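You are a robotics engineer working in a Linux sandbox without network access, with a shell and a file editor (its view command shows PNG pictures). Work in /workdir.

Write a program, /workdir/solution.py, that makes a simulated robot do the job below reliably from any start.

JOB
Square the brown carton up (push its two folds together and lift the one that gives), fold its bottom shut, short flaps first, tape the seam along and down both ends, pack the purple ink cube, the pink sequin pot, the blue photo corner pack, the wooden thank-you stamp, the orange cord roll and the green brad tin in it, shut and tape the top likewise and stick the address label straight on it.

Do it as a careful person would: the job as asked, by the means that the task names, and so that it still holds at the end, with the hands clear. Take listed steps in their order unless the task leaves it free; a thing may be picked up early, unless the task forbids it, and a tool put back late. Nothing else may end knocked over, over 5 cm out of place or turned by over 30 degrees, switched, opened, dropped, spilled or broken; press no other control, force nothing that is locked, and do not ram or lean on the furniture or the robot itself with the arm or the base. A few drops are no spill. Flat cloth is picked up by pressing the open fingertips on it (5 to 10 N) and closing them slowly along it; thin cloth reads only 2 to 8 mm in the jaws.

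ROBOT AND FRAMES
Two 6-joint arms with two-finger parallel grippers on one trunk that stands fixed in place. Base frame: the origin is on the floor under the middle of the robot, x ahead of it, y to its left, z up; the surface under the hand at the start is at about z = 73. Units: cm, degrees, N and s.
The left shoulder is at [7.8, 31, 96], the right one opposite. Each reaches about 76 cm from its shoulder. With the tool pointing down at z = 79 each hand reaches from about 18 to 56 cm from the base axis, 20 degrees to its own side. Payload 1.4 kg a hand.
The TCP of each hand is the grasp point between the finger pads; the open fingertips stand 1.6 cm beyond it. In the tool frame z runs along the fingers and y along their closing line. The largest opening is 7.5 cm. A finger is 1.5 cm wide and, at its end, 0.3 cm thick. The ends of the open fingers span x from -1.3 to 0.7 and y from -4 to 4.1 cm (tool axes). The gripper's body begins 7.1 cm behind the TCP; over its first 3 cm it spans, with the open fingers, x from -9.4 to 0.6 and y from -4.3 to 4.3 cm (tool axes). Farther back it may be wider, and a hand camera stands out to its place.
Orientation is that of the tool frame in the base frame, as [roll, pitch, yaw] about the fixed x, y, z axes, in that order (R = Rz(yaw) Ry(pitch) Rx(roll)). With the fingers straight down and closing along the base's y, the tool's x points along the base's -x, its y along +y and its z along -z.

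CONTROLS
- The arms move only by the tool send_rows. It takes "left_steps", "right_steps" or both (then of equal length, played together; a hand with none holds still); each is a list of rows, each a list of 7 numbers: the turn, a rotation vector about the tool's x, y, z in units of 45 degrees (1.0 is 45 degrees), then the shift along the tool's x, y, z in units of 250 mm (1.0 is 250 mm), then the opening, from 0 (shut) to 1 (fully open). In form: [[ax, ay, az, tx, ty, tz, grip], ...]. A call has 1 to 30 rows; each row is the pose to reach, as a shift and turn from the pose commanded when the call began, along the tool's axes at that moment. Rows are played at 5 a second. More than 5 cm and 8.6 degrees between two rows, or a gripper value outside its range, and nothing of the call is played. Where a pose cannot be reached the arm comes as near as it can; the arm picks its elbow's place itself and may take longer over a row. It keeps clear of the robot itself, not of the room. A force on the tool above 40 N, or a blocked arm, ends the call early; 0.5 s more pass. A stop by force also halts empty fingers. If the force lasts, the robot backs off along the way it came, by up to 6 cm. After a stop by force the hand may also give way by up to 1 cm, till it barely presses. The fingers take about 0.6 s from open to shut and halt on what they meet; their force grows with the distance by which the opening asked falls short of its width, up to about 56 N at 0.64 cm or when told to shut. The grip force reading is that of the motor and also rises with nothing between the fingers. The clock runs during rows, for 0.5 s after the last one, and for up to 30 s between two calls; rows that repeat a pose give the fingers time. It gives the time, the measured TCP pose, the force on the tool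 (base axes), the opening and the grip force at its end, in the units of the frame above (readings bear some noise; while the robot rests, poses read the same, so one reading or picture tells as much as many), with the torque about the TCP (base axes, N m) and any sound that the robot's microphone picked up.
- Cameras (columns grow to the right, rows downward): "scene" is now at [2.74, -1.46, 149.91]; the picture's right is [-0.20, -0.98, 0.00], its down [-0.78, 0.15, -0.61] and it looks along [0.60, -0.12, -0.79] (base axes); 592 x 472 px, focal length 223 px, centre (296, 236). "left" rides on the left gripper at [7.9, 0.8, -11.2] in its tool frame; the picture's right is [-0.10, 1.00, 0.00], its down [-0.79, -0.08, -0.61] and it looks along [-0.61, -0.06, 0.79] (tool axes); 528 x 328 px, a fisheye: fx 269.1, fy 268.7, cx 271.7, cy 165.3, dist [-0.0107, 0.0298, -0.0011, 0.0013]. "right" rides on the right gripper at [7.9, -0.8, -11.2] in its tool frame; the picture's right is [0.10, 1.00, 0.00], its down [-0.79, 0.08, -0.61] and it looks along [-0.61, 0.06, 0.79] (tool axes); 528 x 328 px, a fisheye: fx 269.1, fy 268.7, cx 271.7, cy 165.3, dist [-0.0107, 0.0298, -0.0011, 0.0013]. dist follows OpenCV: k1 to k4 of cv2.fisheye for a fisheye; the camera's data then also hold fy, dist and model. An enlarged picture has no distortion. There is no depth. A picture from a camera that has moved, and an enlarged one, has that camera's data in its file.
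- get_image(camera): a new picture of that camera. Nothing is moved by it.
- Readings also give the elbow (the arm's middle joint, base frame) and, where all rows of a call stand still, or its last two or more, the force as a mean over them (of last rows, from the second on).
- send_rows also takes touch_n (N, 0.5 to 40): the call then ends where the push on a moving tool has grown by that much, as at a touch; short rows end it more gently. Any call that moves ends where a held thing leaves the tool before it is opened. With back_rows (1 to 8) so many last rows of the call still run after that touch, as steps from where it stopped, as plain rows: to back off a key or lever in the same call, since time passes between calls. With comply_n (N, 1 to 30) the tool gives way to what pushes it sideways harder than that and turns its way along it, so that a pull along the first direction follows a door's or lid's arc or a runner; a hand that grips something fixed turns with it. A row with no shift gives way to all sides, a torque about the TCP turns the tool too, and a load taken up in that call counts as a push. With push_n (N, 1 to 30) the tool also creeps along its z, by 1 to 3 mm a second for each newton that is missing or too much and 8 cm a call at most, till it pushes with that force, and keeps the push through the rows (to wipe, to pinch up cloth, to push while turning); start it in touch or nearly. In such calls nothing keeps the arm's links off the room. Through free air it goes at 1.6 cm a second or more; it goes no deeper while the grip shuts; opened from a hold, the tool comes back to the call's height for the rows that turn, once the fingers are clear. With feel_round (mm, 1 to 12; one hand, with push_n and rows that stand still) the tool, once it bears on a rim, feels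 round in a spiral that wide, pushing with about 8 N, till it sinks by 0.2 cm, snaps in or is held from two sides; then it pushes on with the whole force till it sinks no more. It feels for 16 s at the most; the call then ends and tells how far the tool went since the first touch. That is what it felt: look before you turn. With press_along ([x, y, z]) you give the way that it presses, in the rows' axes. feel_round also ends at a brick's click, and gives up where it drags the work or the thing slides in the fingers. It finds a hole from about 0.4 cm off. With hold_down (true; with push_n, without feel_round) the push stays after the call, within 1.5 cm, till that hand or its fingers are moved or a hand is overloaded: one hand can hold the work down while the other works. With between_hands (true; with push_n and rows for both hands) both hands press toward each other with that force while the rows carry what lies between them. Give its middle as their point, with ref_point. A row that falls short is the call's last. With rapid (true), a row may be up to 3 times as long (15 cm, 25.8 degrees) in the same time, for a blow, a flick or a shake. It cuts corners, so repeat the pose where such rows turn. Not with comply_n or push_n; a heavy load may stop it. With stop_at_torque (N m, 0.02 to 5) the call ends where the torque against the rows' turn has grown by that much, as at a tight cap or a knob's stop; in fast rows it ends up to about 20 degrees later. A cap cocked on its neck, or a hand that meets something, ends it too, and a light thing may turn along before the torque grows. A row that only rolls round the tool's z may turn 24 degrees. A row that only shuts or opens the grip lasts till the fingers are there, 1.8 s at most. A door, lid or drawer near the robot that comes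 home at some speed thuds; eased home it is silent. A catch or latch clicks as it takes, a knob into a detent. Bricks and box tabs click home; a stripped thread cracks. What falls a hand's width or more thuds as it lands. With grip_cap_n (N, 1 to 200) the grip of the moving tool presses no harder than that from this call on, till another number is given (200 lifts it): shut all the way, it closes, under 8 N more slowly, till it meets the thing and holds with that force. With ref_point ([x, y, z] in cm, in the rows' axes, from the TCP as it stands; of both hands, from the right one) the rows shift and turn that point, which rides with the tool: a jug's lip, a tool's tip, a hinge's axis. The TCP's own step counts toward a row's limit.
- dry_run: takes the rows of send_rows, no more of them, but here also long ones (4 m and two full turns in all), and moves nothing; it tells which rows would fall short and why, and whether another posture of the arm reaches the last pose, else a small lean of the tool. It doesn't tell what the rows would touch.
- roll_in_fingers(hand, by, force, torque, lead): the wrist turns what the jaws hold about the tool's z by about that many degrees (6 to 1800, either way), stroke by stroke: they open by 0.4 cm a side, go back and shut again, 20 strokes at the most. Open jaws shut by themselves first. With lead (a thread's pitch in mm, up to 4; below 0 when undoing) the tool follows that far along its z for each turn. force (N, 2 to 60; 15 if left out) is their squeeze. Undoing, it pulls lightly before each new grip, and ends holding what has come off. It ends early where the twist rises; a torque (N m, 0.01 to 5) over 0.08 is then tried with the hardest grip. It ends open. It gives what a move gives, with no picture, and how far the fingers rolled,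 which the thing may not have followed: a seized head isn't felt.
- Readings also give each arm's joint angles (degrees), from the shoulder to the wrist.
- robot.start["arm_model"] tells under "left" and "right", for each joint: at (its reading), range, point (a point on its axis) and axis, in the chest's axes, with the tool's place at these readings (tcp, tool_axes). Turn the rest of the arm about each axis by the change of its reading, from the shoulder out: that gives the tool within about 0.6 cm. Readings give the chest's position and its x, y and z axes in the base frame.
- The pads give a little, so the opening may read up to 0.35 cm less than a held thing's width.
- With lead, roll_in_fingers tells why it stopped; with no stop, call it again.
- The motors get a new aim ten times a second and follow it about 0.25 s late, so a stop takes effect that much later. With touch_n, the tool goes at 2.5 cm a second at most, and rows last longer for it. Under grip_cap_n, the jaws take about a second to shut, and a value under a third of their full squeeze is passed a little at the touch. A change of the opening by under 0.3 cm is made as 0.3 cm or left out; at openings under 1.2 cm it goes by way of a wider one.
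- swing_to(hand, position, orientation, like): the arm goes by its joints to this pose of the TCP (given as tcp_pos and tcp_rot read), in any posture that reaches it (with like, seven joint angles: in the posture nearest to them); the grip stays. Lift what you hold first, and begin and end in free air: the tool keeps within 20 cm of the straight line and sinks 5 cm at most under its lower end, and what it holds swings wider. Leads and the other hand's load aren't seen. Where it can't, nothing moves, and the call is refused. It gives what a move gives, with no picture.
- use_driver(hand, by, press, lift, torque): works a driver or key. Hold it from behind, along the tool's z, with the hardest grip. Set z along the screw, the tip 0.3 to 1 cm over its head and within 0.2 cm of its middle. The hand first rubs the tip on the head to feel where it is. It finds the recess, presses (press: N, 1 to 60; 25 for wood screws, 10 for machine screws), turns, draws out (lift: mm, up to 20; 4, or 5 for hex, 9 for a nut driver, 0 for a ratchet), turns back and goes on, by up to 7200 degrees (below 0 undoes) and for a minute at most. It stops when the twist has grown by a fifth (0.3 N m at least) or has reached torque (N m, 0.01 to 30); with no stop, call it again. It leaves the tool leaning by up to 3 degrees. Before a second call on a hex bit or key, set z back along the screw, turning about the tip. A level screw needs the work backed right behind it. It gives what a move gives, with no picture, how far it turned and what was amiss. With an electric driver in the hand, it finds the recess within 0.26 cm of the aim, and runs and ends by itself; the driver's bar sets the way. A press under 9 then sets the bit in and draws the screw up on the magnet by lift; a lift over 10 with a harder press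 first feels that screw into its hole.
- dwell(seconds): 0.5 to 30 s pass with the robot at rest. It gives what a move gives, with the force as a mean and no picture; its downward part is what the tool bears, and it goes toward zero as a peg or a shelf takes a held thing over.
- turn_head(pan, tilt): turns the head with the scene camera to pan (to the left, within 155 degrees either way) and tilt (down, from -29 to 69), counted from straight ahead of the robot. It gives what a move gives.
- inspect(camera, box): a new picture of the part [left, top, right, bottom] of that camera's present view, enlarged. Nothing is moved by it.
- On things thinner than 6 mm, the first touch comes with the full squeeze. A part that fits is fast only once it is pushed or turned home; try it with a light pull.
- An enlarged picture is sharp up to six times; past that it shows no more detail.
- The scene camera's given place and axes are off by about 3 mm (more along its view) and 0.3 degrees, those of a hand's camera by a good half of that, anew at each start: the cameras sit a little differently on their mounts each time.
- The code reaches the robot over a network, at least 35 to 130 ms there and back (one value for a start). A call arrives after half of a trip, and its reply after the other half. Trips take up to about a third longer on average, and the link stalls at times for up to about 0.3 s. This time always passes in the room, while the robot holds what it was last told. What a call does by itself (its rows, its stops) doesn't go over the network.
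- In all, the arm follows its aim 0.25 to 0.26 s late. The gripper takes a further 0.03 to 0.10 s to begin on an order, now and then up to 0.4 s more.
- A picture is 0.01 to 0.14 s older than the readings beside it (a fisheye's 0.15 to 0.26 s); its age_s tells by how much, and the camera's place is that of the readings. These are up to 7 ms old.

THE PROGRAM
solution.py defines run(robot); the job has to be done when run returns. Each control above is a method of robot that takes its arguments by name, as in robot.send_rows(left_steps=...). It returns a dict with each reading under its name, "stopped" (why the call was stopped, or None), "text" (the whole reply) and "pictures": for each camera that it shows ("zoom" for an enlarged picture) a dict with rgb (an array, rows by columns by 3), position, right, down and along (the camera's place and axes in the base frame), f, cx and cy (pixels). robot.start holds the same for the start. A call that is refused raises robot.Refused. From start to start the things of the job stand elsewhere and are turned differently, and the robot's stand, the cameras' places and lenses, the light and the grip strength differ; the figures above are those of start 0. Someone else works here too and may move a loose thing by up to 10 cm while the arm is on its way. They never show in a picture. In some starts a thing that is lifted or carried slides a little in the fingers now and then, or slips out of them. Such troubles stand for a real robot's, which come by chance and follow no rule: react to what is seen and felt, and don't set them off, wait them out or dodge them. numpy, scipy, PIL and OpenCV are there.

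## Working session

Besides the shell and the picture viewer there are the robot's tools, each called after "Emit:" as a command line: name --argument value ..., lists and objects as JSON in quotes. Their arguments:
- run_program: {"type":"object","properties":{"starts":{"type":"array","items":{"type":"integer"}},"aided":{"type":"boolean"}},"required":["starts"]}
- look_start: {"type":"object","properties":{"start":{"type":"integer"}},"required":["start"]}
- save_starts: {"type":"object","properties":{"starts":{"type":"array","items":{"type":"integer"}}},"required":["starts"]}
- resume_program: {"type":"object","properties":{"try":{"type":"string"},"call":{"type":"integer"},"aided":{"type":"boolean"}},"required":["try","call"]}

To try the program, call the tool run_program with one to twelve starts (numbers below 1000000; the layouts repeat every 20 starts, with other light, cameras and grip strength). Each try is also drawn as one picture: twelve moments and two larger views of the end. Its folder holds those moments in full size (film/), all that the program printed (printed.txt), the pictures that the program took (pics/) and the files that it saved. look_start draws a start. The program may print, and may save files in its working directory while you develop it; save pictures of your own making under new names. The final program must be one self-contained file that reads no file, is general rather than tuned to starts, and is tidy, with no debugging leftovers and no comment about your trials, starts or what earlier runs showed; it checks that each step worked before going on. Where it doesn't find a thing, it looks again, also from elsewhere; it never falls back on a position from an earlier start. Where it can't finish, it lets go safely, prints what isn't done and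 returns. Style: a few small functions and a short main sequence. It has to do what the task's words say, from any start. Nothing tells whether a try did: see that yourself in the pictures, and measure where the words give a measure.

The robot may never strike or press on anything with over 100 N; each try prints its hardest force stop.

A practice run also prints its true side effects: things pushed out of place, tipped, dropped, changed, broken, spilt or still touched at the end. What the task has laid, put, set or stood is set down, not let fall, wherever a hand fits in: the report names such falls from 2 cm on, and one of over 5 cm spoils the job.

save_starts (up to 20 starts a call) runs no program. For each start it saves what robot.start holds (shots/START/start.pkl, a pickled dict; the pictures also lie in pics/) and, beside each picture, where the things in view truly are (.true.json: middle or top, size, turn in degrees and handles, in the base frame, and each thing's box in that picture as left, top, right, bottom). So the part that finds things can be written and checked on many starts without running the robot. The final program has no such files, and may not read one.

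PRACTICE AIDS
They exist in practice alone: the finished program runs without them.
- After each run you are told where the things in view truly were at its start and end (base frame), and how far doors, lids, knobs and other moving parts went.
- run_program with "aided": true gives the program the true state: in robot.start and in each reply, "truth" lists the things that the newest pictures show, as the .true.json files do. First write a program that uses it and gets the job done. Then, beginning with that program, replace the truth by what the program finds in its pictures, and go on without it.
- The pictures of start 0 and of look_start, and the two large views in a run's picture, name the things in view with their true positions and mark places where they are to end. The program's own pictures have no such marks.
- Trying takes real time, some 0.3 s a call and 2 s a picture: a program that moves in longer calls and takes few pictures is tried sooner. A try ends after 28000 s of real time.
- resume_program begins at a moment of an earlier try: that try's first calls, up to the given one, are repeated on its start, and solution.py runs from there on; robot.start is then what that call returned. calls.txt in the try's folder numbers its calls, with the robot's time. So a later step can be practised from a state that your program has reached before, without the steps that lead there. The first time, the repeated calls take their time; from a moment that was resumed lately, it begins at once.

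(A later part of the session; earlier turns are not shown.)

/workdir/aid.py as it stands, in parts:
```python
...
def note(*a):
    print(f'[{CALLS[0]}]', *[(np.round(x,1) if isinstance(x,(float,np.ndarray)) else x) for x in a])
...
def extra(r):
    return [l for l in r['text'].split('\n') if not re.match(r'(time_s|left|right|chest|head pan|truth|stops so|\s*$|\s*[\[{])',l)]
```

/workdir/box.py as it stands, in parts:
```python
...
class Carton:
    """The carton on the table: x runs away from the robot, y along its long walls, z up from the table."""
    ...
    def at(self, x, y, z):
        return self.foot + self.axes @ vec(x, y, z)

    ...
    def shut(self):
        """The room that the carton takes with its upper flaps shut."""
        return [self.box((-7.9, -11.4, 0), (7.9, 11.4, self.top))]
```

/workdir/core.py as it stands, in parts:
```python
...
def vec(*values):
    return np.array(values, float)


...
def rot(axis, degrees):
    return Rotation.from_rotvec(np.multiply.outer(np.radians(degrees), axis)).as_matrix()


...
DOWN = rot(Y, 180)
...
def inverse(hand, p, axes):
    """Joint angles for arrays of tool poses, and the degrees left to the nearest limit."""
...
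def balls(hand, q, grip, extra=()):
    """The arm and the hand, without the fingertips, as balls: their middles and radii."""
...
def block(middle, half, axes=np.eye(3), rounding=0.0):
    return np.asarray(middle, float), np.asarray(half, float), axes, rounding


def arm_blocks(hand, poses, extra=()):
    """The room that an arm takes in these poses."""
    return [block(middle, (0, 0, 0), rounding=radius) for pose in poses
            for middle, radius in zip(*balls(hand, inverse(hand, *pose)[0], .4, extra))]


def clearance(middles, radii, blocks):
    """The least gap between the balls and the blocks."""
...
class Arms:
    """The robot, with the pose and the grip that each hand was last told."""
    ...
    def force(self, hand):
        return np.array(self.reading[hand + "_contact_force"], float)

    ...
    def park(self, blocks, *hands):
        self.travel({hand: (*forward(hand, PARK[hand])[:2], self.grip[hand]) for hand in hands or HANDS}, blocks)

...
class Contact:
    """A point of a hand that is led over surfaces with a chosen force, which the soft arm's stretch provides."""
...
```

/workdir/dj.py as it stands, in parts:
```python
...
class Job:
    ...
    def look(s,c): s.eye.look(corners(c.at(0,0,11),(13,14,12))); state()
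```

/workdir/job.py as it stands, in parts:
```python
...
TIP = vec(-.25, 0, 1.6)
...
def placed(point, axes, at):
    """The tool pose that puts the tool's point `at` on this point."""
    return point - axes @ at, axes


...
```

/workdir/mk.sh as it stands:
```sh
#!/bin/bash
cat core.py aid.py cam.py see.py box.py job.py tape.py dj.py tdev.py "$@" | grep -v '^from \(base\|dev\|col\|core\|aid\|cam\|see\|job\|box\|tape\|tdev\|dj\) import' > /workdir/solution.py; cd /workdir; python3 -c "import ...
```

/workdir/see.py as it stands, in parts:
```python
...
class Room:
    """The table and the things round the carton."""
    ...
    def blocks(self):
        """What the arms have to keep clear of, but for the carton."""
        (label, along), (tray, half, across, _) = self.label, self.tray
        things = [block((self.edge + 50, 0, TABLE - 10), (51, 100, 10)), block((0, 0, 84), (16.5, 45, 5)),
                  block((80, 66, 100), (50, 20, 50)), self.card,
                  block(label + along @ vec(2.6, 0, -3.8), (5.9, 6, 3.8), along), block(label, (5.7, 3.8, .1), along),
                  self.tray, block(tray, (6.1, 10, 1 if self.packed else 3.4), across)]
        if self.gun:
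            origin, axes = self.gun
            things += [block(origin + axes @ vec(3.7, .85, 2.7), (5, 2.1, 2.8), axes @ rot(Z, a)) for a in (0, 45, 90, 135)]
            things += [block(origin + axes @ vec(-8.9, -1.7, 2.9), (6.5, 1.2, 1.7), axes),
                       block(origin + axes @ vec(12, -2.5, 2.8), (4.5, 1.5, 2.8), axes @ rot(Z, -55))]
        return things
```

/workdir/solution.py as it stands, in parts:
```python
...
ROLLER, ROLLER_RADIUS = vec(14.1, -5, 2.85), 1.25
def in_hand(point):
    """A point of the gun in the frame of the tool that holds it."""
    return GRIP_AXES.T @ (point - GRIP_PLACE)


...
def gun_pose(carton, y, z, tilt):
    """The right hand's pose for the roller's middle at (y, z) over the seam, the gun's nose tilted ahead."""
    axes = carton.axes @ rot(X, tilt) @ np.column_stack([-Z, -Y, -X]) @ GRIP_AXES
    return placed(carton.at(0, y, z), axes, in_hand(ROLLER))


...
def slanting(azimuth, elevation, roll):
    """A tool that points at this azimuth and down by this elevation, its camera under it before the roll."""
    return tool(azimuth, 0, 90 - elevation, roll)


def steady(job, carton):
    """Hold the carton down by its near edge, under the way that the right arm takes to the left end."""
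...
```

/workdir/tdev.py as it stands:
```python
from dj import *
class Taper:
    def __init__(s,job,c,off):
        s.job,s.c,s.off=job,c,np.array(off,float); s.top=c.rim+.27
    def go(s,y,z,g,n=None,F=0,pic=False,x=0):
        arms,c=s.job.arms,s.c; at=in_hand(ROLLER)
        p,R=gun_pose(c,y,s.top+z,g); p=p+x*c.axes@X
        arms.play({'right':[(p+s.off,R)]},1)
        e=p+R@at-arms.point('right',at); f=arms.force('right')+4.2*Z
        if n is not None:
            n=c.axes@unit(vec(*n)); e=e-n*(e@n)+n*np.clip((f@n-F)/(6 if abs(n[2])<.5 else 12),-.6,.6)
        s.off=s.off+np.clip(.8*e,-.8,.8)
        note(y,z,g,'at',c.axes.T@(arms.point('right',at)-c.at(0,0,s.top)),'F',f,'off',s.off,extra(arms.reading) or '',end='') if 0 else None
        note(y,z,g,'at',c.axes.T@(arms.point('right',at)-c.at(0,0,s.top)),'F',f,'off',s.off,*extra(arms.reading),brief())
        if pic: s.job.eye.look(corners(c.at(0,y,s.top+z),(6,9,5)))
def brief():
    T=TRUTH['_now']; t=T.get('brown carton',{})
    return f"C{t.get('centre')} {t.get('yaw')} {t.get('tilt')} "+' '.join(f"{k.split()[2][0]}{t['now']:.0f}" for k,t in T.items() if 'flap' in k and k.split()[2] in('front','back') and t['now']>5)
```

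```bash
cd /workdir && python3 - <<'E'
from aid import *
from tape import *
out=pickle.load(open('runs/067_start1/probe.pkl','rb'))
plat=[block((0,0,84),(16.5,45,5))]; pole=[block((0,0,120),(0,0,40))]
rows=[]
for p,R,t in out:
    q,m=inverse('left',p,R); B,r=balls('left',q,0); a,b=clearance(B,r,plat),clearance(B,r,pole)
    ia=np.argmin([clearance(B[i:i+1],r[i:i+1],plat) for i in range(len(r))]); ib=np.argmin([clearance(B[i:i+1],r[i:i+1],pole) for i in range(len(r))])
    rows.append((t.startswith('every'),a,b,ia,B[ia],ib,B[ib],re.findall(r'row \d.*',t)[:1]))
print(sum(r[0] for r in rows))
for r in sorted(rows,key=lambda r:r[1]):
    if not r[0] or r[1]<0 or r[2]<3: print(int(r[0]),round(r[1],1),round(r[2],1),r[3],r[4].round(),r[5],r[6].round(),(r[7] or [''])[0][:70])
E
```

```text
132
1 -1.9 5.0 23 [ 15. -24.  91.] 26 [ 11.   3. 109.] 
1 -1.8 7.0 22 [ 14. -11.  90.] 26 [ 11.   7. 116.] 
0 -1.8 6.6 3 [ 17. -21.  80.] 26 [ 12.   4. 112.] row 3 (row 3: the arm would meet the robot's body; short by 2.5 cm and
0 -1.7 7.3 5 [16. -7. 88.] 25 [11.  2. 99.] row 3 (row 3: the arm would meet the robot's body; short by 1.0 cm and
1 -1.6 6.6 3 [ 16. -14.  89.] 28 [ 11.   2. 113.] 
0 -1.3 6.1 3 [ 17. -18.  84.] 26 [ 11.   4. 110.] row 3 (row 3: the arm would meet the robot's body; short by 1.4 cm and
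0 -1.2 7.7 3 [ 17. -10.  85.] 29 [ 12.   4. 117.] row 3 (row 3: the arm would meet the robot's body; short by 1.2 cm and
0 -1.2 11.0 5 [17. -5. 89.] 24 [ 15.   5. 104.] row 3 (row 3: the arm would meet the robot's body; short by 0.5 cm and
0 -1.1 3.0 5 [ 17. -24.  88.] 26 [  8.   5. 113.] row 3 (row 3: the arm would meet the other arm; short by 3.1 cm and 0.
1 -1.1 9.0 3 [11. -1. 90.] 3 [11. -1. 90.] 
1 -1.1 5.4 5 [ 16. -17.  89.] 28 [ 10.   1. 112.] 
1 -1.0 5.2 3 [  9. -11.  90.] 29 [ 10.   2. 117.] 
0 -1.0 10.9 24 [20. -5. 88.] 26 [ 16.   5. 110.] row 3 (row 3: the arm would meet the robot's body; short by 0.4 cm and
1 -1.0 8.7 3 [18.  2. 88.] 29 [ 12.   5. 116.] 
1 -0.9 5.3 8 [ 16. -18.  89.] 28 [  9.   2. 110.] 
1 -0.8 6.9 1 [ 18. -14.  91.] 26 [ 11.   7. 116.] 
1 -0.7 6.8 5 [17. -6. 89.] 23 [11. -0. 99.] 
1 -0.6 11.5 3 [18. -7. 90.] 28 [ 15.   4. 115.] 
1 -0.6 5.4 0 [ 18. -15.  91.] 26 [  9.   7. 115.] 
1 -0.6 9.0 22 [17. -9. 92.] 26 [ 12.   9. 117.] 
1 -0.4 17.7 3 [18. 12. 85.] 24 [ 15.  16. 102.] 
1 -0.3 3.2 5 [ 15. -12.  90.] 27 [  7.   0. 107.] 
0 -0.3 8.7 0 [ 19. -13.  91.] 28 [ 12.   3. 109.] row 3 (row 3: the arm would meet the robot's body; short by 1.1 cm and
1 -0.1 6.0 3 [13. -6. 91.] 28 [ 10.   0. 116.] 
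0 -0.0 9.6 5 [ 18. -19.  87.] 26 [ 13.   9. 117.] row 3 (row 3: the arm would meet the robot's body; short by 0.6 cm and
1 -0.0 8.4 22 [ 19. -14.  91.] 26 [ 13.   7. 114.] 
0 1.0 9.1 3 [ 19. -18.  87.] 26 [ 14.   6. 112.] row 2 (row 2: the arm is stretched; short by 1.8 cm and 0.0 degrees; a
0 2.0 18.3 24 [20. 14. 95.] 26 [ 17.  17. 119.] row 1 (row 1: joint 6 at its end (1 is at the shoulder); short by 0.5 
0 4.4 13.0 5 [15.  6. 95.] 7 [ 14.   2. 100.] row 1, 2 (row 1: joint 6 at its end (1 is at the shoulder); short by 1
0 4.5 5.5 5 [ 21. -24.  92.] 26 [ 11.   4. 110.] row 2 (row 2: the arm is stretched; short by 2.6 cm and 0.0 degrees; a
0 4.6 3.4 11 [ 19. -20.  94.] 29 [  8.   1. 114.] row 3 (row 3: the arm would meet the other arm; short by 1.6 cm and 0.
0 5.6 10.2 3 [ 21. -11.  95.] 26 [ 14.   9. 115.] row 2 (row 2: the arm can't take that pose from this posture; short by
0 7.5 10.3 22 [ 24. -17.  97.] 26 [ 16.   5. 110.] row 2 (row 2: joint 4 at its end (1 is at the shoulder); short by 1.3 
0 8.4 6.9 11 [ 21. -22.  98.] 26 [ 10.   8. 115.] row 2 (row 2: the arm is stretched; short by 1.7 cm and 0.0 degrees; a
0 11.4 10.5 3 [ 29. -15.  95.] 26 [ 14.   8. 115.] row 2 (row 2: the arm is stretched; short by 6.4 cm and 0.0 degrees; a
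```

```bash
cd /workdir && python3 - <<'E'
s=open('core.py').read()
s=s.replace('''def arm_blocks(hand''','''BODY = [block((0, 0, 83.5), (17.2, 45, 5)), block((0, 0, 120), (0, 0, 40), rounding=3.5),
        block((6, 30, 92), (0, 0, 5), rounding=6), block((6, -30, 92), (0, 0, 5), rounding=6)]


def arm_blocks(hand''')
open('core.py','w').write(s)
s=open('see.py').read()
s=s.replace("block((0, 0, 84), (16.5, 45, 5)),","*BODY,")
open('see.py','w').write(s)
E
cat > h2.py <<'E'
from aid import *
import core
from tdev import *
import pickle
d=pickle.load(open(f'/workdir/rooms/1.pkl','rb')); r=Room.__new__(Room); r.__dict__.update(d['room']); r.gun=None
class J: room=r
import tape
tape.press_top=lambda *a:None
class A:
    def pose(s,h): return gun_pose(c,-2,19,12)
J.arms=A()
core.note=note
for cc in ((35.65,-17.6,-3,1),(36,-22,-10,1),(38,-24,-10,1),(40,-26,-10,1),(36,-22,-10,3),(38,-24,-10,3),(40,-26,-10,3),(40,-26,-15,3),(43,-26,-10,3)):
    c=Carton(*cc); print(cc,end=' '); steady(J,c)
E
python3 h2.py
```

```text
(35.65, -17.6, -3, 1) [0] easiest left (4, 10, 14, 105) margin 12.0 gap 2.9
(36, -22, -10, 1) [0] easiest left (7, -30, 20, 60) margin 46.0 gap 3.6
(38, -24, -10, 1) [0] easiest left (0, -10, 32, 135) margin 21.0 gap 3.8
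(40, -26, -10, 1) [0] easiest left (0, -20, 26, 120) margin 33.0 gap 3.7
(36, -22, -10, 3) [0] easiest left (7, -30, 20, 30) margin 47.0 gap 1.8
(38, -24, -10, 3) [0] easiest left (0, -10, 26, 75) margin 22.0 gap 2.4
(40, -26, -10, 3) [0] easiest left (7, -30, 20, 60) margin 49.0 gap 2.6
(40, -26, -15, 3) [0] easiest left (7, -30, 20, 45) margin 51.0 gap 3.6
(43, -26, -10, 3) [0] easiest left (7, 0, 14, 75) margin 20.0 gap 3.1
```

```bash
cd /workdir && cat > t1.py <<'E'
from tdev import *
def run(robot):
    job=Job(robot,'066_start1',153); arms=job.arms
    c=Carton(35.65,-17.6,-3,1)
    roller=Contact(arms,'right',in_hand(ROLLER),(4.2*Z,in_hand(vec(2,.3,2.85))))
    roller.misread=vec(0,.8,0.4); roller.sag=vec(.1,0,.2)
    def go(y,z,g,F=(0,0,0),drag=(0,0,0),**k):
        e=roller.go(gun_pose(c,y,c.top+z,g),c.axes@vec(*F),c.axes@vec(*drag),**k)
        note(round(y,1),z,'e',e,'mis',roller.misread,'F',arms.force('right')+4.2*Z,*extra(arms.reading),brief()[:26])
        return e
    steady(job,c)
    job.look(c)
    for y in np.arange(-.6,14,1.2):
        if go(y,1.25,np.interp(y,(-2,10),(12,-45)),(0,0,-8),(0,1.2,0),touching=y<9.5)[2]<-.9: break
E
./mk.sh t1.py
```

```text
(no output)
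```

Emit:
resume_program --try "066_start1" --call 153 --aided true

```text
start 1: the program crashed; ended at 273 s after 2 calls; force stops 0; side effects: swap gun is still touched; picture: runs/068_start1/film.png
truly, at the start (base frame, cm): brown carton middle [41.7, -12.7, 73.2], turned -106.0 degrees; purple ink cube middle [35.2, 30.9, 74.6], turned -102.0 degrees; brown carton inside top [37.4, -11.5, 80.8], turned -106.0 degrees; pink sequin pot middle [34.1, 23.4, 74.8], turned -97.0 degrees; blue photo corner pack middle [33.0, 15.9, 74.7], turned -101.0 degrees; wooden thank-you stamp middle [42.7, 29.8, 74.7], turned -96.0 degrees; orange cord roll middle [41.6, 22.3, 74.9], turned -100.0 degrees; green brad tin middle [40.5, 14.8, 74.5], turned -95.0 degrees; address label middle [55.6, 11.2, 80.5], turned -80.0 degrees; brown carton left bottom flap middle [34.5, -7.0, 73.8], turned to 0.0 degrees (shut 90.0, open 0.0); brown carton front bottom flap middle [33.2, -10.2, 73.2], turned to 0.0 degrees (shut 90.0, open 0.0); brown carton left wall middle [42.7, -9.3, 73.8], turned to 2.0 degrees (shut 90.0, open 0.0); brown carton back bottom flap middle [29.0, -24.6, 74.1], turned to 0.0 degrees (shut 90.0, open 0.0); supplies tray middle [37.9, 22.8, 73.5], turned -98.0 degrees; brown carton back wall middle [37.5, -27.1, 74.1], turned to 178.0 degrees (shut 90.0, open 0.0); brown carton left top flap middle [50.8, -11.7, 73.8], turned to 0.0 degrees (shut 90.0, open 0.0)
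truly, at the end (base frame, cm): brown carton middle [28.0, -17.2, 85.6], turned -93.0 degrees; purple ink cube middle [35.2, 30.9, 74.6], turned -102.0 degrees; brown carton inside top [35.6, -17.6, 90.1], turned -93.0 degrees; wooden thank-you stamp middle [42.7, 29.8, 74.7], turned -96.0 degrees; orange cord roll middle [41.6, 22.3, 74.9], turned -100.0 degrees; green brad tin middle [40.5, 14.8, 74.5], turned -95.0 degrees; address label middle [55.6, 11.2, 80.5], turned -80.0 degrees; teal tape gun middle [34.9, -26.7, 104.9], turned 84.0 degrees; brown carton left bottom flap middle [35.9, -10.4, 90.3], turned to 90.2 degrees (shut 90.0, open 0.0); brown carton front bottom flap middle [31.8, -17.4, 90.7], turned to 90.3 degrees (shut 90.0, open 0.0); brown carton back bottom flap middle [39.5, -18.2, 90.7], turned to 90.3 degrees (shut 90.0, open 0.0); brown carton left wall middle [36.3, -6.6, 85.6], turned to 88.5 degrees (shut 90.0, open 0.0); brown carton back wall middle [43.3, -18.4, 85.6], turned to 91.5 degrees (shut 90.0, open 0.0); brown carton left top flap middle [36.3, -6.6, 77.1], turned to -0.0 degrees (shut 90.0, open 0.0); brown carton front top flap middle [28.0, -17.2, 76.8], turned to 0.0 degrees (shut 90.0, open 0.0); brown carton back top flap middle [43.2, -18.4, 76.8], turned to 1.4 degrees (shut 90.0, open 0.0)
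truly, parts that move: brown carton left bottom flap turns from 90 (shut) to 0 (open) degrees: 0 at the start, 0 to 90.2 on the way, 90.2 at the end; brown carton front bottom flap turns from 90 (shut) to 0 (open) degrees: 0 at the start, 0 to 90.3 on the way, 90.3 at the end; brown carton left wall turns from 90 (shut) to 0 (open) degrees: 2 at the start, 2 to 88.5 on the way, 88.5 at the end; brown carton back bottom flap turns from 90 (shut) to 0 (open) degrees: 0 at the start, 0 to 90.3 on the way, 90.3 at the end; brown carton back wall turns from 90 (shut) to 0 (open) degrees: 178 at the start, 91.5 to 178 on the way, 91.5 at the end; brown carton left top flap turns from 90 (shut) to 0 (open) degrees: 0 at the start, 0 to 0 on the way, -0 at the end; brown carton right bottom flap turns from 90 (shut) to 0 (open) degrees: 90.1 at the start, 90.1 to 90.2 on the way, 90.2 at the end; brown carton right wall turns from 90 (shut) to 0 (open) degrees: 88.5 at the start, 88.5 to 88.5 on the way, 88.5 at the end
[153] easiest left (4, 10, 14, 105) margin 12.0 gap 2.9
[153] TIGHT way left -3.4 0
[154] STOPPED ['left hand out of reach, approached as far as the arm can: row 22 (row 22: the arm would meet the other arm; short by 2.0 cm and 3.0 degrees)']
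Traceback (most recent call last):
  File "solution.py", line 964, in run
    steady(job,c)
    ~~~~~~^^^^^^^
  File "solution.py", line 917, in steady
    press_top(job, carton, (-5.3, y), slanting(*angles), 0, 15, blocks + arm_blocks("right", [job.arms.pose("right")]))
    ~~~~~~~~~^^^^^^^^^^^^^^^^^^^^^^^^^^^^^^^^^^^^^^^^^^^^^^^^^^^^^^^^^^^^^^^^^^^^^^^^^^^^^^^^^^^^^^^^^^^^^^^^^^^^^^^^^^
  File "solution.py", line 884, in press_top
    arms.travel({"left": (p + 3 * Z, axes, grip)}, blocks)
    ~~~~~~~~~~~^^^^^^^^^^^^^^^^^^^^^^^^^^^^^^^^^^^^^^^^^^^
  File "solution.py", line 264, in travel
    raise Failed("an arm met something on its way")
<run_path>.Failed: an arm met something on its way
```

```bash
cd /workdir && cat > t1.py <<'E'
from tdev import *
def run(robot):
    arms=Arms(robot); arms.park([block((50,0,63),(100,100,20))])
    rnd=np.random.default_rng(1); out=[]
    def rows(hand,poses):
        p0,R0=arms.aim[hand]
        return [[*(Rotation.from_matrix(R0.T@R).as_rotvec(degrees=True)/45).tolist(),*(R0.T@(p-p0)/25).tolist(),0.3*(hand=='right')] for p,R in poses]
    while len(out)<300:
        c=Carton(rnd.uniform(35,46),rnd.uniform(-28,-17),rnd.uniform(-15,0),rnd.choice((1,3)))
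        y,z,g=((-2,1.25,12),(4,1.25,-15),(9,1.25,-38),(12.6,-1,-45),(12.6,-5,-45))[rnd.integers(5)]
        G=gun_pose(c,y,c.top+z,g)
        p,R=placed(c.at(-5.3,rnd.uniform(0,8),c.top+.2),slanting(rnd.uniform(-60,15),rnd.uniform(12,35),rnd.uniform(20,140)),TIP)
        q,m=inverse('left',p,R); qr,mr=inverse('right',*G)
        if m<8 or mr<5: continue
        B,r=balls('left',q,0); gap=clearance(B,r,arm_blocks('right',[G]))
        if clearance(B,r,BODY[:3])<.5 or not -2<gap<8: continue
        t=robot.dry_run(left_steps=rows('left',[(p+vec(8,35,14),R)]*2+[(p+vec(2,25,3),R),(p,R)]),right_steps=rows('right',[gun_pose(c,-5,30,0),G,G,G]))['text']
        out.append(((p,R),G,t))
    pickle.dump(out,open('probe.pkl','wb'))
E
./mk.sh t1.py
```

```text
(no output)
```

Emit:
resume_program --try "067_start1" --call 1

```text
start 1: the program ran to its end; ended at 27 s after 301 calls; force stops 0; side effects: none; picture: runs/069_start1/film.png
truly, at the start (base frame, cm): brown carton middle [41.7, -12.7, 73.2], turned -106.0 degrees; purple ink cube middle [35.2, 30.9, 74.6], turned -102.0 degrees; brown carton inside top [37.4, -11.5, 80.8], turned -106.0 degrees; pink sequin pot middle [34.1, 23.4, 74.8], turned -97.0 degrees; blue photo corner pack middle [33.0, 15.9, 74.7], turned -101.0 degrees; wooden thank-you stamp middle [42.7, 29.8, 74.7], turned -96.0 degrees; orange cord roll middle [41.6, 22.3, 74.9], turned -100.0 degrees; green brad tin middle [40.5, 14.8, 74.5], turned -95.0 degrees; address label middle [55.6, 11.2, 80.5], turned -80.0 degrees; brown carton left bottom flap middle [34.5, -7.0, 73.8], turned to 0.0 degrees (shut 90.0, open 0.0); brown carton front bottom flap middle [33.2, -10.2, 73.2], turned to 0.0 degrees (shut 90.0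, open 0.0); brown carton left wall middle [42.7, -9.3, 73.8], turned to 2.0 degrees (shut 90.0, open 0.0); brown carton back bottom flap middle [29.0, -24.6, 74.1], turned to 0.0 degrees (shut 90.0, open 0.0); supplies tray middle [37.9, 22.8, 73.5], turned -98.0 degrees; brown carton back wall middle [37.5, -27.1, 74.1], turned to 178.0 degrees (shut 90.0, open 0.0); brown carton left top flap middle [50.8, -11.7, 73.8], turned to 0.0 degrees (shut 90.0, open 0.0)
truly, at the end (base frame, cm): brown carton middle [41.7, -12.7, 73.2], turned -106.0 degrees; purple ink cube middle [35.2, 30.9, 74.6], turned -102.0 degrees; brown carton inside top [37.4, -11.5, 80.8], turned -106.0 degrees; pink sequin pot middle [34.1, 23.4, 74.8], turned -97.0 degrees; blue photo corner pack middle [33.0, 15.9, 74.7], turned -101.0 degrees; wooden thank-you stamp middle [42.7, 29.8, 74.7], turned -96.0 degrees; orange cord roll middle [41.6, 22.3, 74.9], turned -100.0 degrees; green brad tin middle [40.5, 14.8, 74.5], turned -95.0 degrees; address label middle [55.6, 11.2, 80.5], turned -80.0 degrees; window handle middle [39.4, 52.9, 110.7], turned to 0.0 degrees (shut 0.0, open 90.0); supplies tray middle [37.9, 22.8, 73.5], turned -98.0 degrees; brown carton right bottom flap middle [28.4, -28.1, 73.4], turned to -0.0 degrees (shut 90.0, open 0.0); brown carton back bottom flap middle [29.0, -24.6, 74.1], turned to 0.0 degrees (shut 90.0, open 0.0); brown carton right wall middle [36.6, -30.5, 73.4], turned to 2.0 degrees (shut 90.0, open 0.0); brown carton back wall middle [37.5, -27.1, 74.1], turned to 178.0 degrees (shut 90.0, open 0.0); teal tape gun middle [46.5, -50.6, 75.9], turned 3.0 degrees
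truly, parts that move: brown carton left bottom flap turns from 90 (shut) to 0 (open) degrees: 0 at the start, 0 to 0 on the way, 0 at the end; brown carton front bottom flap turns from 90 (shut) to 0 (open) degrees: 0 at the start, 0 to 0 on the way, 0 at the end; brown carton left wall turns from 90 (shut) to 0 (open) degrees: 2 at the start, 2 to 2 on the way, 2 at the end; brown carton back bottom flap turns from 90 (shut) to 0 (open) degrees: 0 at the start, 0 to 0 on the way, 0 at the end; brown carton back wall turns from 90 (shut) to 0 (open) degrees: 178 at the start, 178 to 178 on the way, 178 at the end; brown carton left top flap turns from 90 (shut) to 0 (open) degrees: 0 at the start, 0 to 0 on the way, 0 at the end; window handle turns from 0 (shut) to 90 (open) degrees: 0 at the start, 0 to 0 on the way, 0 at the end; brown carton right bottom flap turns from 90 (shut) to 0 (open) degrees: -0 at the start, -0 to -0 on the way, -0 at the end
```

```bash
cd /workdir && cat > h3.py <<'E'
from aid import *
from tape import *
out=pickle.load(open('runs/069_start1/probe.pkl','rb'))
rows=[]
for L,G,t in out:
    B,r=balls('left',inverse('left',*L)[0],0); C,s=balls('right',inverse('right',*G)[0],.3)
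    d=np.linalg.norm(B[:,None]-C,axis=-1)-r[:,None]-s; i,j=np.unravel_index(d.argmin(),d.shape)
    bad=re.findall(r'row 4: the arm would meet ([^;]*); short by ([\d.]*)',t)
    other=not bad and 'short by' in t
    rows.append((round(d.min(),1),int(i),int(j),round(clearance(B,r,BODY[3:]),1),bad[:1],other))
rows=[r for r in rows if not r[5]]
print(len(rows),sum(bool(r[4]) for r in rows))
for lo in range(-2,8): 
    x=[r for r in rows if lo<=r[0]<lo+1]; print(lo,len(x),sum(bool(r[4]) for r in x))
for r in sorted(rows):
    if r[4] and r[0]>0: print(*r[:5])
E
python3 h3.py
```

```text
163 42
-2 3 3
-1 9 9
0 15 8
1 16 6
2 33 12
3 26 3
4 15 1
5 18 0
6 14 0
7 13 0
0.2 28 24 13.5 [('the other arm', '23.7')]
0.3 25 3 17.4 [('the other arm', '16.1')]
0.8 23 3 22.2 [('the other arm', '7.6')]
0.8 25 3 10.2 [('the other arm', '12.3')]
0.8 28 24 13.0 [('the other arm', '15.6')]
0.9 25 3 17.6 [('the other arm', '11.5')]
0.9 29 28 15.1 [('the other arm', '23.4')]
1.2 24 3 13.0 [('the other arm', '19.5')]
1.4 23 3 14.0 [('the other arm', '6.8')]
1.5 24 3 12.4 [('the other arm', '16.5')]
1.6 23 3 16.2 [('the other arm', '5.7')]
1.6 25 3 20.6 [('the other arm', '23.7')]
1.7 29 27 13.0 [('the other arm', '19.1')]
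2.0 23 3 13.3 [('the other arm', '7.7')]
2.0 25 3 12.5 [('the other arm', '9.9')]
2.1 23 3 20.6 [('the other arm', '9.6')]
2.1 25 3 12.6 [('the other arm', '10.3')]
2.1 25 3 19.2 [('the other arm', '7.9')]
2.2 3 3 2.0 [('the other arm', '3.1')]
2.3 25 3 19.5 [('the other arm', '11.0')]
2.3 28 24 11.8 [('the other arm', '21.6')]
2.4 24 3 10.6 [('the other arm', '16.7')]
2.4 28 24 16.8 [('the other arm', '18.5')]
2.9 25 3 9.2 [('the other arm', '2.8')]
2.9 29 24 17.0 [('the other arm', '10.0')]
3.5 28 27 19.4 [('the other arm', '11.0')]
3.6 24 3 6.0 [('the other arm', '16.3')]
3.8 28 24 15.4 [('the other arm', '13.9')]
4.3 24 3 -0.4 [('the other arm', '1.9')]
```

```bash
cd /workdir
cat > h1.py <<'E'
from aid import *
import core
core.note=lambda *a:None
import tape
from tape import *
d=pickle.load(open(f'/workdir/rooms/1.pkl','rb')); rm=Room.__new__(Room); rm.__dict__.update(d['room']); rm.gun=None
ori=[(az,el,ro) for az in range(-110,21,20) for el in (15,25,40,55,70) for ro in range(-120,121,30)]
RR=np.array([slanting(*o) for o in ori])
spots=[(x,y) for x in (-5.5,0,5.5) for y in (-7,0,6)]
for gp in (18,30):
 tape.GRIP_AXES=rot(Y,-gp)@DOWN@rot(Z,180)
 GB=[(*tape.in_hand(vec(x, y, 2.85)), r) for x, y, r in ((3.7+3,.85,3.3),(3.7-3,.85,3.3),(3.7,3.85,3.3),(3.7,-2.15,3.3), (13.5, -4.5, 2.8), (-10, -1.7, 1.8), (-14, -1.7, 1.8))]
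 for turns in (1,3):
  for cx,cy,yaw in ((37,-22,0),(37,-26,-10),(43,-22,0),(43,-26,-10),(43,-26,15),(48,-22,0),(48,-26,10)):
    c=Carton(cx,cy,yaw,turns); top=c.top; res=[]
    blocks=rm.blocks()+c.shut()
    P=np.concatenate([c.at(x,y,top+.2)-RR@TIP for x,y in spots]); R=np.concatenate([RR]*len(spots))
    ql,ml=inverse('left',P,R); L,rl=balls('left',ql,0); ok=(ml>6)&(clearance(L,rl,blocks)>.7); idx=np.nonzero(ok)[0]; L=L[ok]
    for g in (-45,-60,-75,-90):
        path=[tape.gun_pose(c,y,top+z,g) for y,z in ((10.5,1.25),(12.6,-1),(12.6,-5))]
        q,m=inverse('right',np.array([p[0] for p in path]),np.array([p[1] for p in path]))
        B,r=balls('right',q,.3,GB); gap=clearance(B,r,rm.blocks()).min()
        B=B.reshape(-1,3); r=np.tile(r,len(path))
        dd=(np.linalg.norm(L[:,:,None]-B,axis=-1)-rl[:,None]-r).min((1,2)); i=dd.argmax(); k=idx[i]
        res.append(f'm{m.min():3.0f} g{gap:4.1f} [{dd[i]:4.1f}] {spots[k//len(ori)]}{ori[k%len(ori)]}'.replace(', ',',').ljust(44))
    print(gp,turns,cx,cy,yaw,'|','|'.join(res))
E
python3 h1.py
```

```text
18 1 37 -22 0 | m 14 g 9.7 [ 1.0] (-5.5,6)(-30,15,60)       |m  8 g 7.8 [-0.4] (-5.5,6)(-30,15,90)       |m  3 g 5.8 [-0.1] (-5.5,6)(-90,55,-30)      |m -1 g-1.3 [ 2.6] (-5.5,6)(-70,55,-30)      
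18 1 37 -26 -10 | m 13 g10.9 [ 4.9] (-5.5,0)(-30,15,90)       |m  7 g10.4 [ 2.7] (-5.5,6)(-30,15,120)      |m  3 g 9.9 [-0.8] (-5.5,6)(-50,15,90)       |m-78 g 1.1 [ 5.0] (-5.5,0)(-30,40,0)        
18 1 43 -22 0 | m 20 g10.9 [ 3.5] (-5.5,6)(10,15,120)       |m 13 g 9.9 [ 1.0] (-5.5,6)(10,15,120)       |m  7 g 8.9 [ 0.1] (-5.5,6)(-70,55,-30)      |m  5 g 3.9 [ 2.6] (-5.5,6)(-70,55,-30)      
18 1 43 -26 -10 | m 17 g10.9 [ 7.4] (-5.5,-7)(-30,15,120)     |m 11 g10.8 [ 3.5] (-5.5,-7)(-30,15,120)     |m  5 g10.7 [ 0.0] (-5.5,6)(-50,15,90)       |m  3 g 5.1 [ 1.2] (-5.5,6)(-90,40,-30)      
18 1 43 -26 15 | m 30 g10.9 [-1.4] (5.5,6)(-90,25,-60)       |m 21 g 8.3 [-2.8] (5.5,6)(-90,25,0)         |m 15 g 4.9 [ 1.0] (-5.5,6)(-50,40,0)        |m 11 g-3.8 [ 2.2] (-5.5,6)(-50,55,-30)      
18 1 48 -22 0 | m 24 g10.9 [ 3.6] (-5.5,6)(10,15,120)       |m 17 g10.8 [ 0.4] (-5.5,6)(10,15,120)       |m 12 g 9.4 [-0.1] (-5.5,6)(-70,55,-30)      |m  9 g 6.4 [ 2.6] (-5.5,6)(-70,55,-30)      
18 1 48 -26 10 | m 33 g10.9 [-0.1] (-5.5,6)(-10,15,120)      |m 24 g10.8 [-2.7] (-5.5,6)(-10,15,120)      |m 19 g 7.2 [ 0.9] (-5.5,6)(-70,40,0)        |m 16 g 1.8 [ 1.7] (-5.5,6)(-70,40,0)        
18 3 37 -22 0 | m 14 g 3.4 [-1.1] (-5.5,-7)(-30,40,90)      |m  8 g 3.3 [-0.9] (5.5,6)(-90,40,0)         |m  3 g 2.2 [ 1.1] (5.5,6)(-110,25,0)        |m -1 g-1.9 [ 2.6] (5.5,6)(-110,55,30)       
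18 3 37 -26 -10 | m 13 g 3.4 [ 2.1] (-5.5,6)(-30,25,60)       |m  7 g 3.3 [ 0.5] (-5.5,6)(-30,25,60)       |m  3 g 3.2 [-2.4] (-5.5,6)(-50,15,30)       |m-88 g-2.1 [ 3.9] (-5.5,0)(-30,55,120)      
18 3 43 -22 0 | m 20 g 3.4 [ 1.2] (-5.5,-7)(-10,15,0)       |m 13 g 3.3 [-1.0] (-5.5,-7)(-10,15,0)       |m  7 g 3.2 [ 0.8] (-5.5,6)(-90,55,-30)      |m  5 g 0.9 [ 2.6] (-5.5,6)(-70,55,-30)      
18 3 43 -26 -10 | m 17 g 3.4 [ 5.7] (-5.5,-7)(-10,15,-30)     |m 11 g 3.3 [ 2.6] (-5.5,-7)(-10,15,-30)     |m  5 g 3.2 [-2.1] (-5.5,6)(-110,40,0)       |m  3 g-0.7 [ 1.2] (-5.5,6)(-90,40,-30)      
18 3 43 -26 15 | m 30 g 3.4 [-0.6] (5.5,6)(-110,15,0)        |m 21 g 3.3 [-0.8] (5.5,6)(-70,55,-120)      |m 15 g-2.0 [ 1.5] (-5.5,6)(-70,55,0)        |m  3 g-5.4 [ 3.7] (5.5,6)(-110,15,0)        
18 3 48 -22 0 | m 24 g 3.4 [ 3.0] (-5.5,6)(10,15,120)       |m 17 g 3.3 [ 0.3] (-5.5,6)(10,15,120)       |m 12 g 3.2 [ 0.1] (-5.5,6)(-90,55,0)        |m  9 g-0.2 [ 2.8] (-5.5,6)(-70,55,0)        
18 3 48 -26 10 | m 33 g 3.4 [-1.4] (-5.5,6)(-10,15,90)       |m 24 g 3.3 [-1.9] (-5.5,6)(-70,55,30)       |m 19 g 2.4 [ 0.7] (-5.5,6)(-70,40,0)        |m 13 g 0.9 [ 1.2] (-5.5,6)(-70,40,-30)      
30 1 37 -22 0 | m  6 g 9.4 [ 3.2] (-5.5,6)(-30,15,90)       |m-26 g 7.5 [-3.4] (-5.5,6)(-10,55,-30)      |m-68 g 3.9 [ 1.6] (-5.5,6)(-30,55,60)       |m-99 g 0.3 [ 4.7] (-5.5,-7)(-30,40,-30)     
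30 1 37 -26 -10 | m -4 g10.9 [ 4.8] (-5.5,0)(-50,15,90)       |m-38 g10.2 [-1.4] (-5.5,6)(-30,15,120)      |m-79 g 6.8 [ 0.6] (-5.5,0)(-70,55,30)       |m-108 g 1.4 [ 3.5] (-5.5,-7)(-50,40,120)    
30 1 43 -22 0 | m 17 g10.9 [ 3.9] (-5.5,-7)(-30,15,120)     |m-22 g10.2 [-2.4] (-5.5,6)(-30,15,120)      |m-66 g 7.9 [ 0.5] (-5.5,6)(-30,55,0)        |m-123 g 1.2 [ 2.8] (5.5,6)(-90,25,-30)      
30 1 43 -26 -10 | m -3 g10.9 [ 2.9] (-5.5,6)(-30,15,120)      |m-47 g10.0 [-2.1] (-5.5,6)(-30,15,120)      |m-95 g 8.1 [-0.6] (-5.5,6)(-50,55,60)       |m-139 g 2.6 [ 1.8] (-5.5,-7)(-30,25,0)      
30 1 43 -26 15 | m 27 g10.9 [ 0.9] (-5.5,6)(-10,15,120)      |m 16 g 8.8 [-2.4] (-5.5,6)(-10,15,120)      |m  7 g 5.1 [-1.0] (-5.5,6)(-70,40,0)        |m  1 g-3.6 [ 1.9] (-5.5,6)(-50,55,-30)      
30 1 48 -22 0 | m  5 g10.9 [ 4.1] (-5.5,6)(-10,15,-90)      |m-25 g10.6 [-2.0] (-5.5,6)(-30,15,-60)      |m-49 g 8.4 [-0.6] (-5.5,6)(-50,55,60)       |m-146 g 1.9 [-0.1] (5.5,0)(-50,40,-90)      
30 1 48 -26 10 | m 29 g10.9 [ 3.3] (-5.5,6)(-10,15,90)       |m 18 g10.8 [ 0.4] (-5.5,6)(-10,15,120)      |m  9 g 9.8 [-2.1] (-5.5,6)(-70,40,-30)      |m  4 g 3.5 [ 1.6] (-5.5,6)(-70,40,0)        
30 3 37 -22 0 | m 19 g 3.4 [ 2.3] (-5.5,-7)(-30,40,90)      |m-12 g 3.3 [-3.5] (0,6)(-70,55,-30)         |m-60 g 1.9 [ 2.2] (-5.5,0)(-70,55,0)        |m-112 g-2.3 [ 4.0] (-5.5,-7)(-50,55,120)    
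30 3 37 -26 -10 | m 16 g 3.4 [ 3.8] (0,-7)(-30,15,0)          |m-23 g 3.3 [-3.1] (-5.5,6)(-70,15,0)        |m-72 g 3.5 [ 0.5] (-5.5,0)(-70,55,-30)      |m-121 g-1.5 [ 3.3] (-5.5,-7)(-50,40,0)      
30 3 43 -22 0 | m 21 g 3.4 [ 4.3] (-5.5,-7)(-10,15,0)       |m  1 g 3.3 [-2.0] (-5.5,6)(-10,15,-60)      |m-55 g 3.2 [ 0.2] (-5.5,6)(-30,55,0)        |m-135 g-1.9 [ 4.2] (5.5,6)(-110,15,0)       
30 3 43 -26 -10 | m 20 g 3.4 [ 5.3] (-5.5,-7)(-10,15,-30)     |m-25 g 3.1 [-1.9] (-5.5,6)(-50,25,-90)      |m-85 g 3.2 [-0.7] (-5.5,6)(-30,55,0)        |m-151 g 0.2 [ 2.3] (5.5,6)(-90,25,-30)      
30 3 43 -26 15 | m 27 g 3.4 [-1.3] (-5.5,0)(-10,15,30)       |m 16 g 3.3 [-2.6] (0,6)(-70,55,90)          |m  7 g 0.2 [ 1.1] (5.5,6)(-70,55,-120)      |m  1 g-4.0 [ 3.7] (5.5,6)(-110,15,0)        
30 3 48 -22 0 | m 23 g 3.4 [ 6.0] (-5.5,6)(10,15,120)       |m -3 g 3.3 [-2.1] (-5.5,6)(-10,15,-90)      |m-37 g 3.2 [ 0.3] (-5.5,6)(-50,55,0)        |m-158 g-0.8 [-0.1] (5.5,0)(-50,40,-90)      
30 3 48 -26 10 | m 29 g 3.4 [ 2.1] (-5.5,6)(-10,15,90)       |m 18 g 3.3 [-0.4] (-5.5,6)(-10,15,90)       |m  9 g 3.2 [-1.1] (-5.5,6)(-70,40,-30)      |m  4 g 0.9 [ 1.2] (-5.5,6)(-70,40,-30)      
```

```bash
cd /workdir && sed -i 's/for gp in (18,30)/for gp in (18,)/; s/for g in (-45,-60,-75,-90)/for g in (10,-5,-20,-35)/; s/((37,-22,0),(37,-26,-10)/((35.65,-17.6,-3),(37,-22,0),(37,-22,-10),(37,-26,-10)/; s/,(43,-26,15),(48,-22,0),(48,-26,10)/,(48,-22,0),(48,-22,-10)/' h1.py && python3 h1.py; python3 - <<'E'
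import cv2,glob
f=sorted(glob.glob('/workdir/runs/058_start1/pics/*.png'))
a=cv2.imread(f[0])[170:400,210:440]; b=cv2.imread(sorted(glob.glob('/workdir/runs/060_start1/pics/*.png'))[0])[120:350,220:450]
c=cv2.imread('/workdir/runs/063_start1/pics/246_zoom.png')[:115,470:585]
import numpy as np
cv2.imwrite('/tmp/m.png',np.hstack([cv2.resize(x,(520,520),interpolation=cv2.INTER_CUBIC) for x in (a,b,c)]))
E
```

```text
18 1 35.65 -17.6 -3 | m 40 g10.6 [ 4.0] (-5.5,-7)(-30,15,60)      |m 31 g10.7 [ 5.0] (-5.5,-7)(-30,15,60)      |m 22 g10.8 [ 4.1] (-5.5,6)(-30,15,90)       |m 15 g 9.6 [ 2.4] (-5.5,6)(-30,15,60)       
18 1 37 -22 0 | m 35 g10.6 [ 3.4] (-5.5,-7)(-30,15,60)      |m 40 g10.7 [ 4.7] (-5.5,-7)(-30,15,60)      |m 28 g10.8 [ 4.1] (-5.5,6)(-30,15,90)       |m 19 g10.9 [ 2.1] (-5.5,6)(-30,15,60)       
18 1 37 -22 -10 | m 39 g10.6 [ 5.9] (-5.5,-7)(-30,15,60)      |m 32 g10.7 [ 7.1] (-5.5,-7)(-30,15,60)      |m 23 g10.8 [ 6.1] (-5.5,0)(-30,15,60)       |m 16 g10.9 [ 5.5] (-5.5,-7)(-30,15,60)      
18 1 37 -26 -10 | m 35 g10.6 [ 2.9] (-5.5,-7)(-50,15,60)      |m 37 g10.7 [ 5.4] (-5.5,0)(-30,15,60)       |m 26 g10.8 [ 6.5] (-5.5,0)(-30,15,60)       |m 17 g10.9 [ 5.3] (-5.5,-7)(-50,15,90)      
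18 1 43 -22 0 | m 42 g10.6 [ 4.1] (-5.5,-7)(-30,15,60)      |m 48 g10.7 [ 5.8] (-5.5,0)(-10,15,60)       |m 35 g10.8 [ 5.8] (-5.5,-7)(-30,15,120)     |m 25 g10.9 [ 4.7] (-5.5,6)(10,15,120)       
18 1 43 -26 -10 | m 43 g10.6 [ 6.2] (-5.5,-7)(-30,15,60)      |m 43 g10.7 [ 8.5] (-5.5,-7)(-30,15,60)      |m 32 g10.8 [ 8.8] (-5.5,-7)(-30,15,60)      |m 22 g10.9 [ 8.8] (-5.5,-7)(-30,15,120)     
18 1 48 -22 0 | m 50 g10.6 [ 4.7] (-5.5,-7)(-30,15,60)      |m 53 g10.7 [ 6.3] (-5.5,0)(-10,15,60)       |m 40 g10.8 [ 6.7] (-5.5,-7)(-30,15,90)      |m 30 g10.9 [ 5.2] (-5.5,-7)(-30,15,120)     
18 1 48 -22 -10 | m 55 g10.6 [ 6.1] (-5.5,-7)(-30,15,60)      |m 43 g10.7 [ 8.5] (-5.5,-7)(-30,15,60)      |m 32 g10.8 [ 8.1] (-5.5,-7)(-30,15,60)      |m 24 g10.9 [ 6.8] (-5.5,-7)(-30,15,120)     
18 3 35.65 -17.6 -3 | m 26 g 3.1 [ 2.7] (5.5,6)(-110,40,-120)     |m 31 g 3.2 [ 2.3] (5.5,6)(-110,40,-90)      |m 22 g 3.3 [ 0.4] (5.5,6)(-110,25,-60)      |m 15 g 3.4 [-1.2] (-5.5,6)(-50,25,60)       
18 3 37 -22 0 | m 20 g 3.1 [ 2.9] (5.5,6)(-110,25,-60)      |m 33 g 3.2 [ 2.3] (5.5,6)(-110,25,-60)      |m 28 g 3.3 [ 2.1] (5.5,6)(-110,25,-60)      |m 19 g 3.4 [-0.9] (-5.5,-7)(-30,40,90)      
18 3 37 -22 -10 | m 25 g 3.1 [ 1.9] (5.5,6)(-110,25,-30)      |m 32 g 3.2 [ 2.6] (-5.5,0)(-30,25,30)       |m 23 g 3.3 [ 3.2] (-5.5,6)(-30,25,60)       |m 16 g 3.4 [ 2.9] (0,-7)(-10,15,0)          
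18 3 37 -26 -10 | m 21 g 3.1 [ 1.4] (5.5,6)(-110,15,0)        |m 35 g 3.2 [ 2.6] (-5.5,0)(-30,25,30)       |m 26 g 3.3 [ 3.5] (-5.5,6)(-30,25,60)       |m 17 g 3.4 [ 2.4] (-5.5,6)(-30,25,60)       
18 3 43 -22 0 | m 29 g 3.1 [ 3.6] (-5.5,-7)(-10,15,0)       |m 41 g 3.2 [ 4.0] (-5.5,-7)(-10,15,-60)     |m 35 g 3.3 [ 2.4] (-5.5,-7)(-10,15,0)       |m 25 g 3.4 [ 2.0] (-5.5,-7)(-10,15,0)       
18 3 43 -26 -10 | m 30 g 3.1 [ 4.2] (-5.5,-7)(-30,15,30)      |m 43 g 3.2 [ 6.0] (-5.5,-7)(-10,15,-30)     |m 32 g 3.3 [ 6.5] (-5.5,-7)(-10,15,-30)     |m 22 g 3.4 [ 6.4] (-5.5,-7)(-10,15,-30)     
18 3 48 -22 0 | m 38 g 3.1 [ 4.7] (-5.5,-7)(-30,15,60)      |m 49 g 3.2 [ 5.6] (-5.5,-7)(-30,15,60)      |m 40 g 3.3 [ 5.3] (-5.5,-7)(-30,15,120)     |m 30 g 3.4 [ 4.0] (-5.5,6)(10,15,120)       
18 3 48 -22 -10 | m 43 g 3.1 [ 6.1] (-5.5,-7)(-30,15,60)      |m 43 g 3.2 [ 6.9] (-5.5,-7)(-30,15,60)      |m 32 g 3.3 [ 7.0] (-5.5,-7)(-10,15,0)       |m 24 g 3.4 [ 5.7] (-5.5,0)(-10,15,90)       [ WARN:0@0.040] global loadsave.cpp:275 findDecoder imread_('/workdir/runs/063_start1/pics/246_zoom.png'): can't open/read file: check file path/integrity
Traceback (most recent call last):
  File "<stdin>", line 4, in <module>
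TypeError: 'NoneType' object is not subscriptable
```

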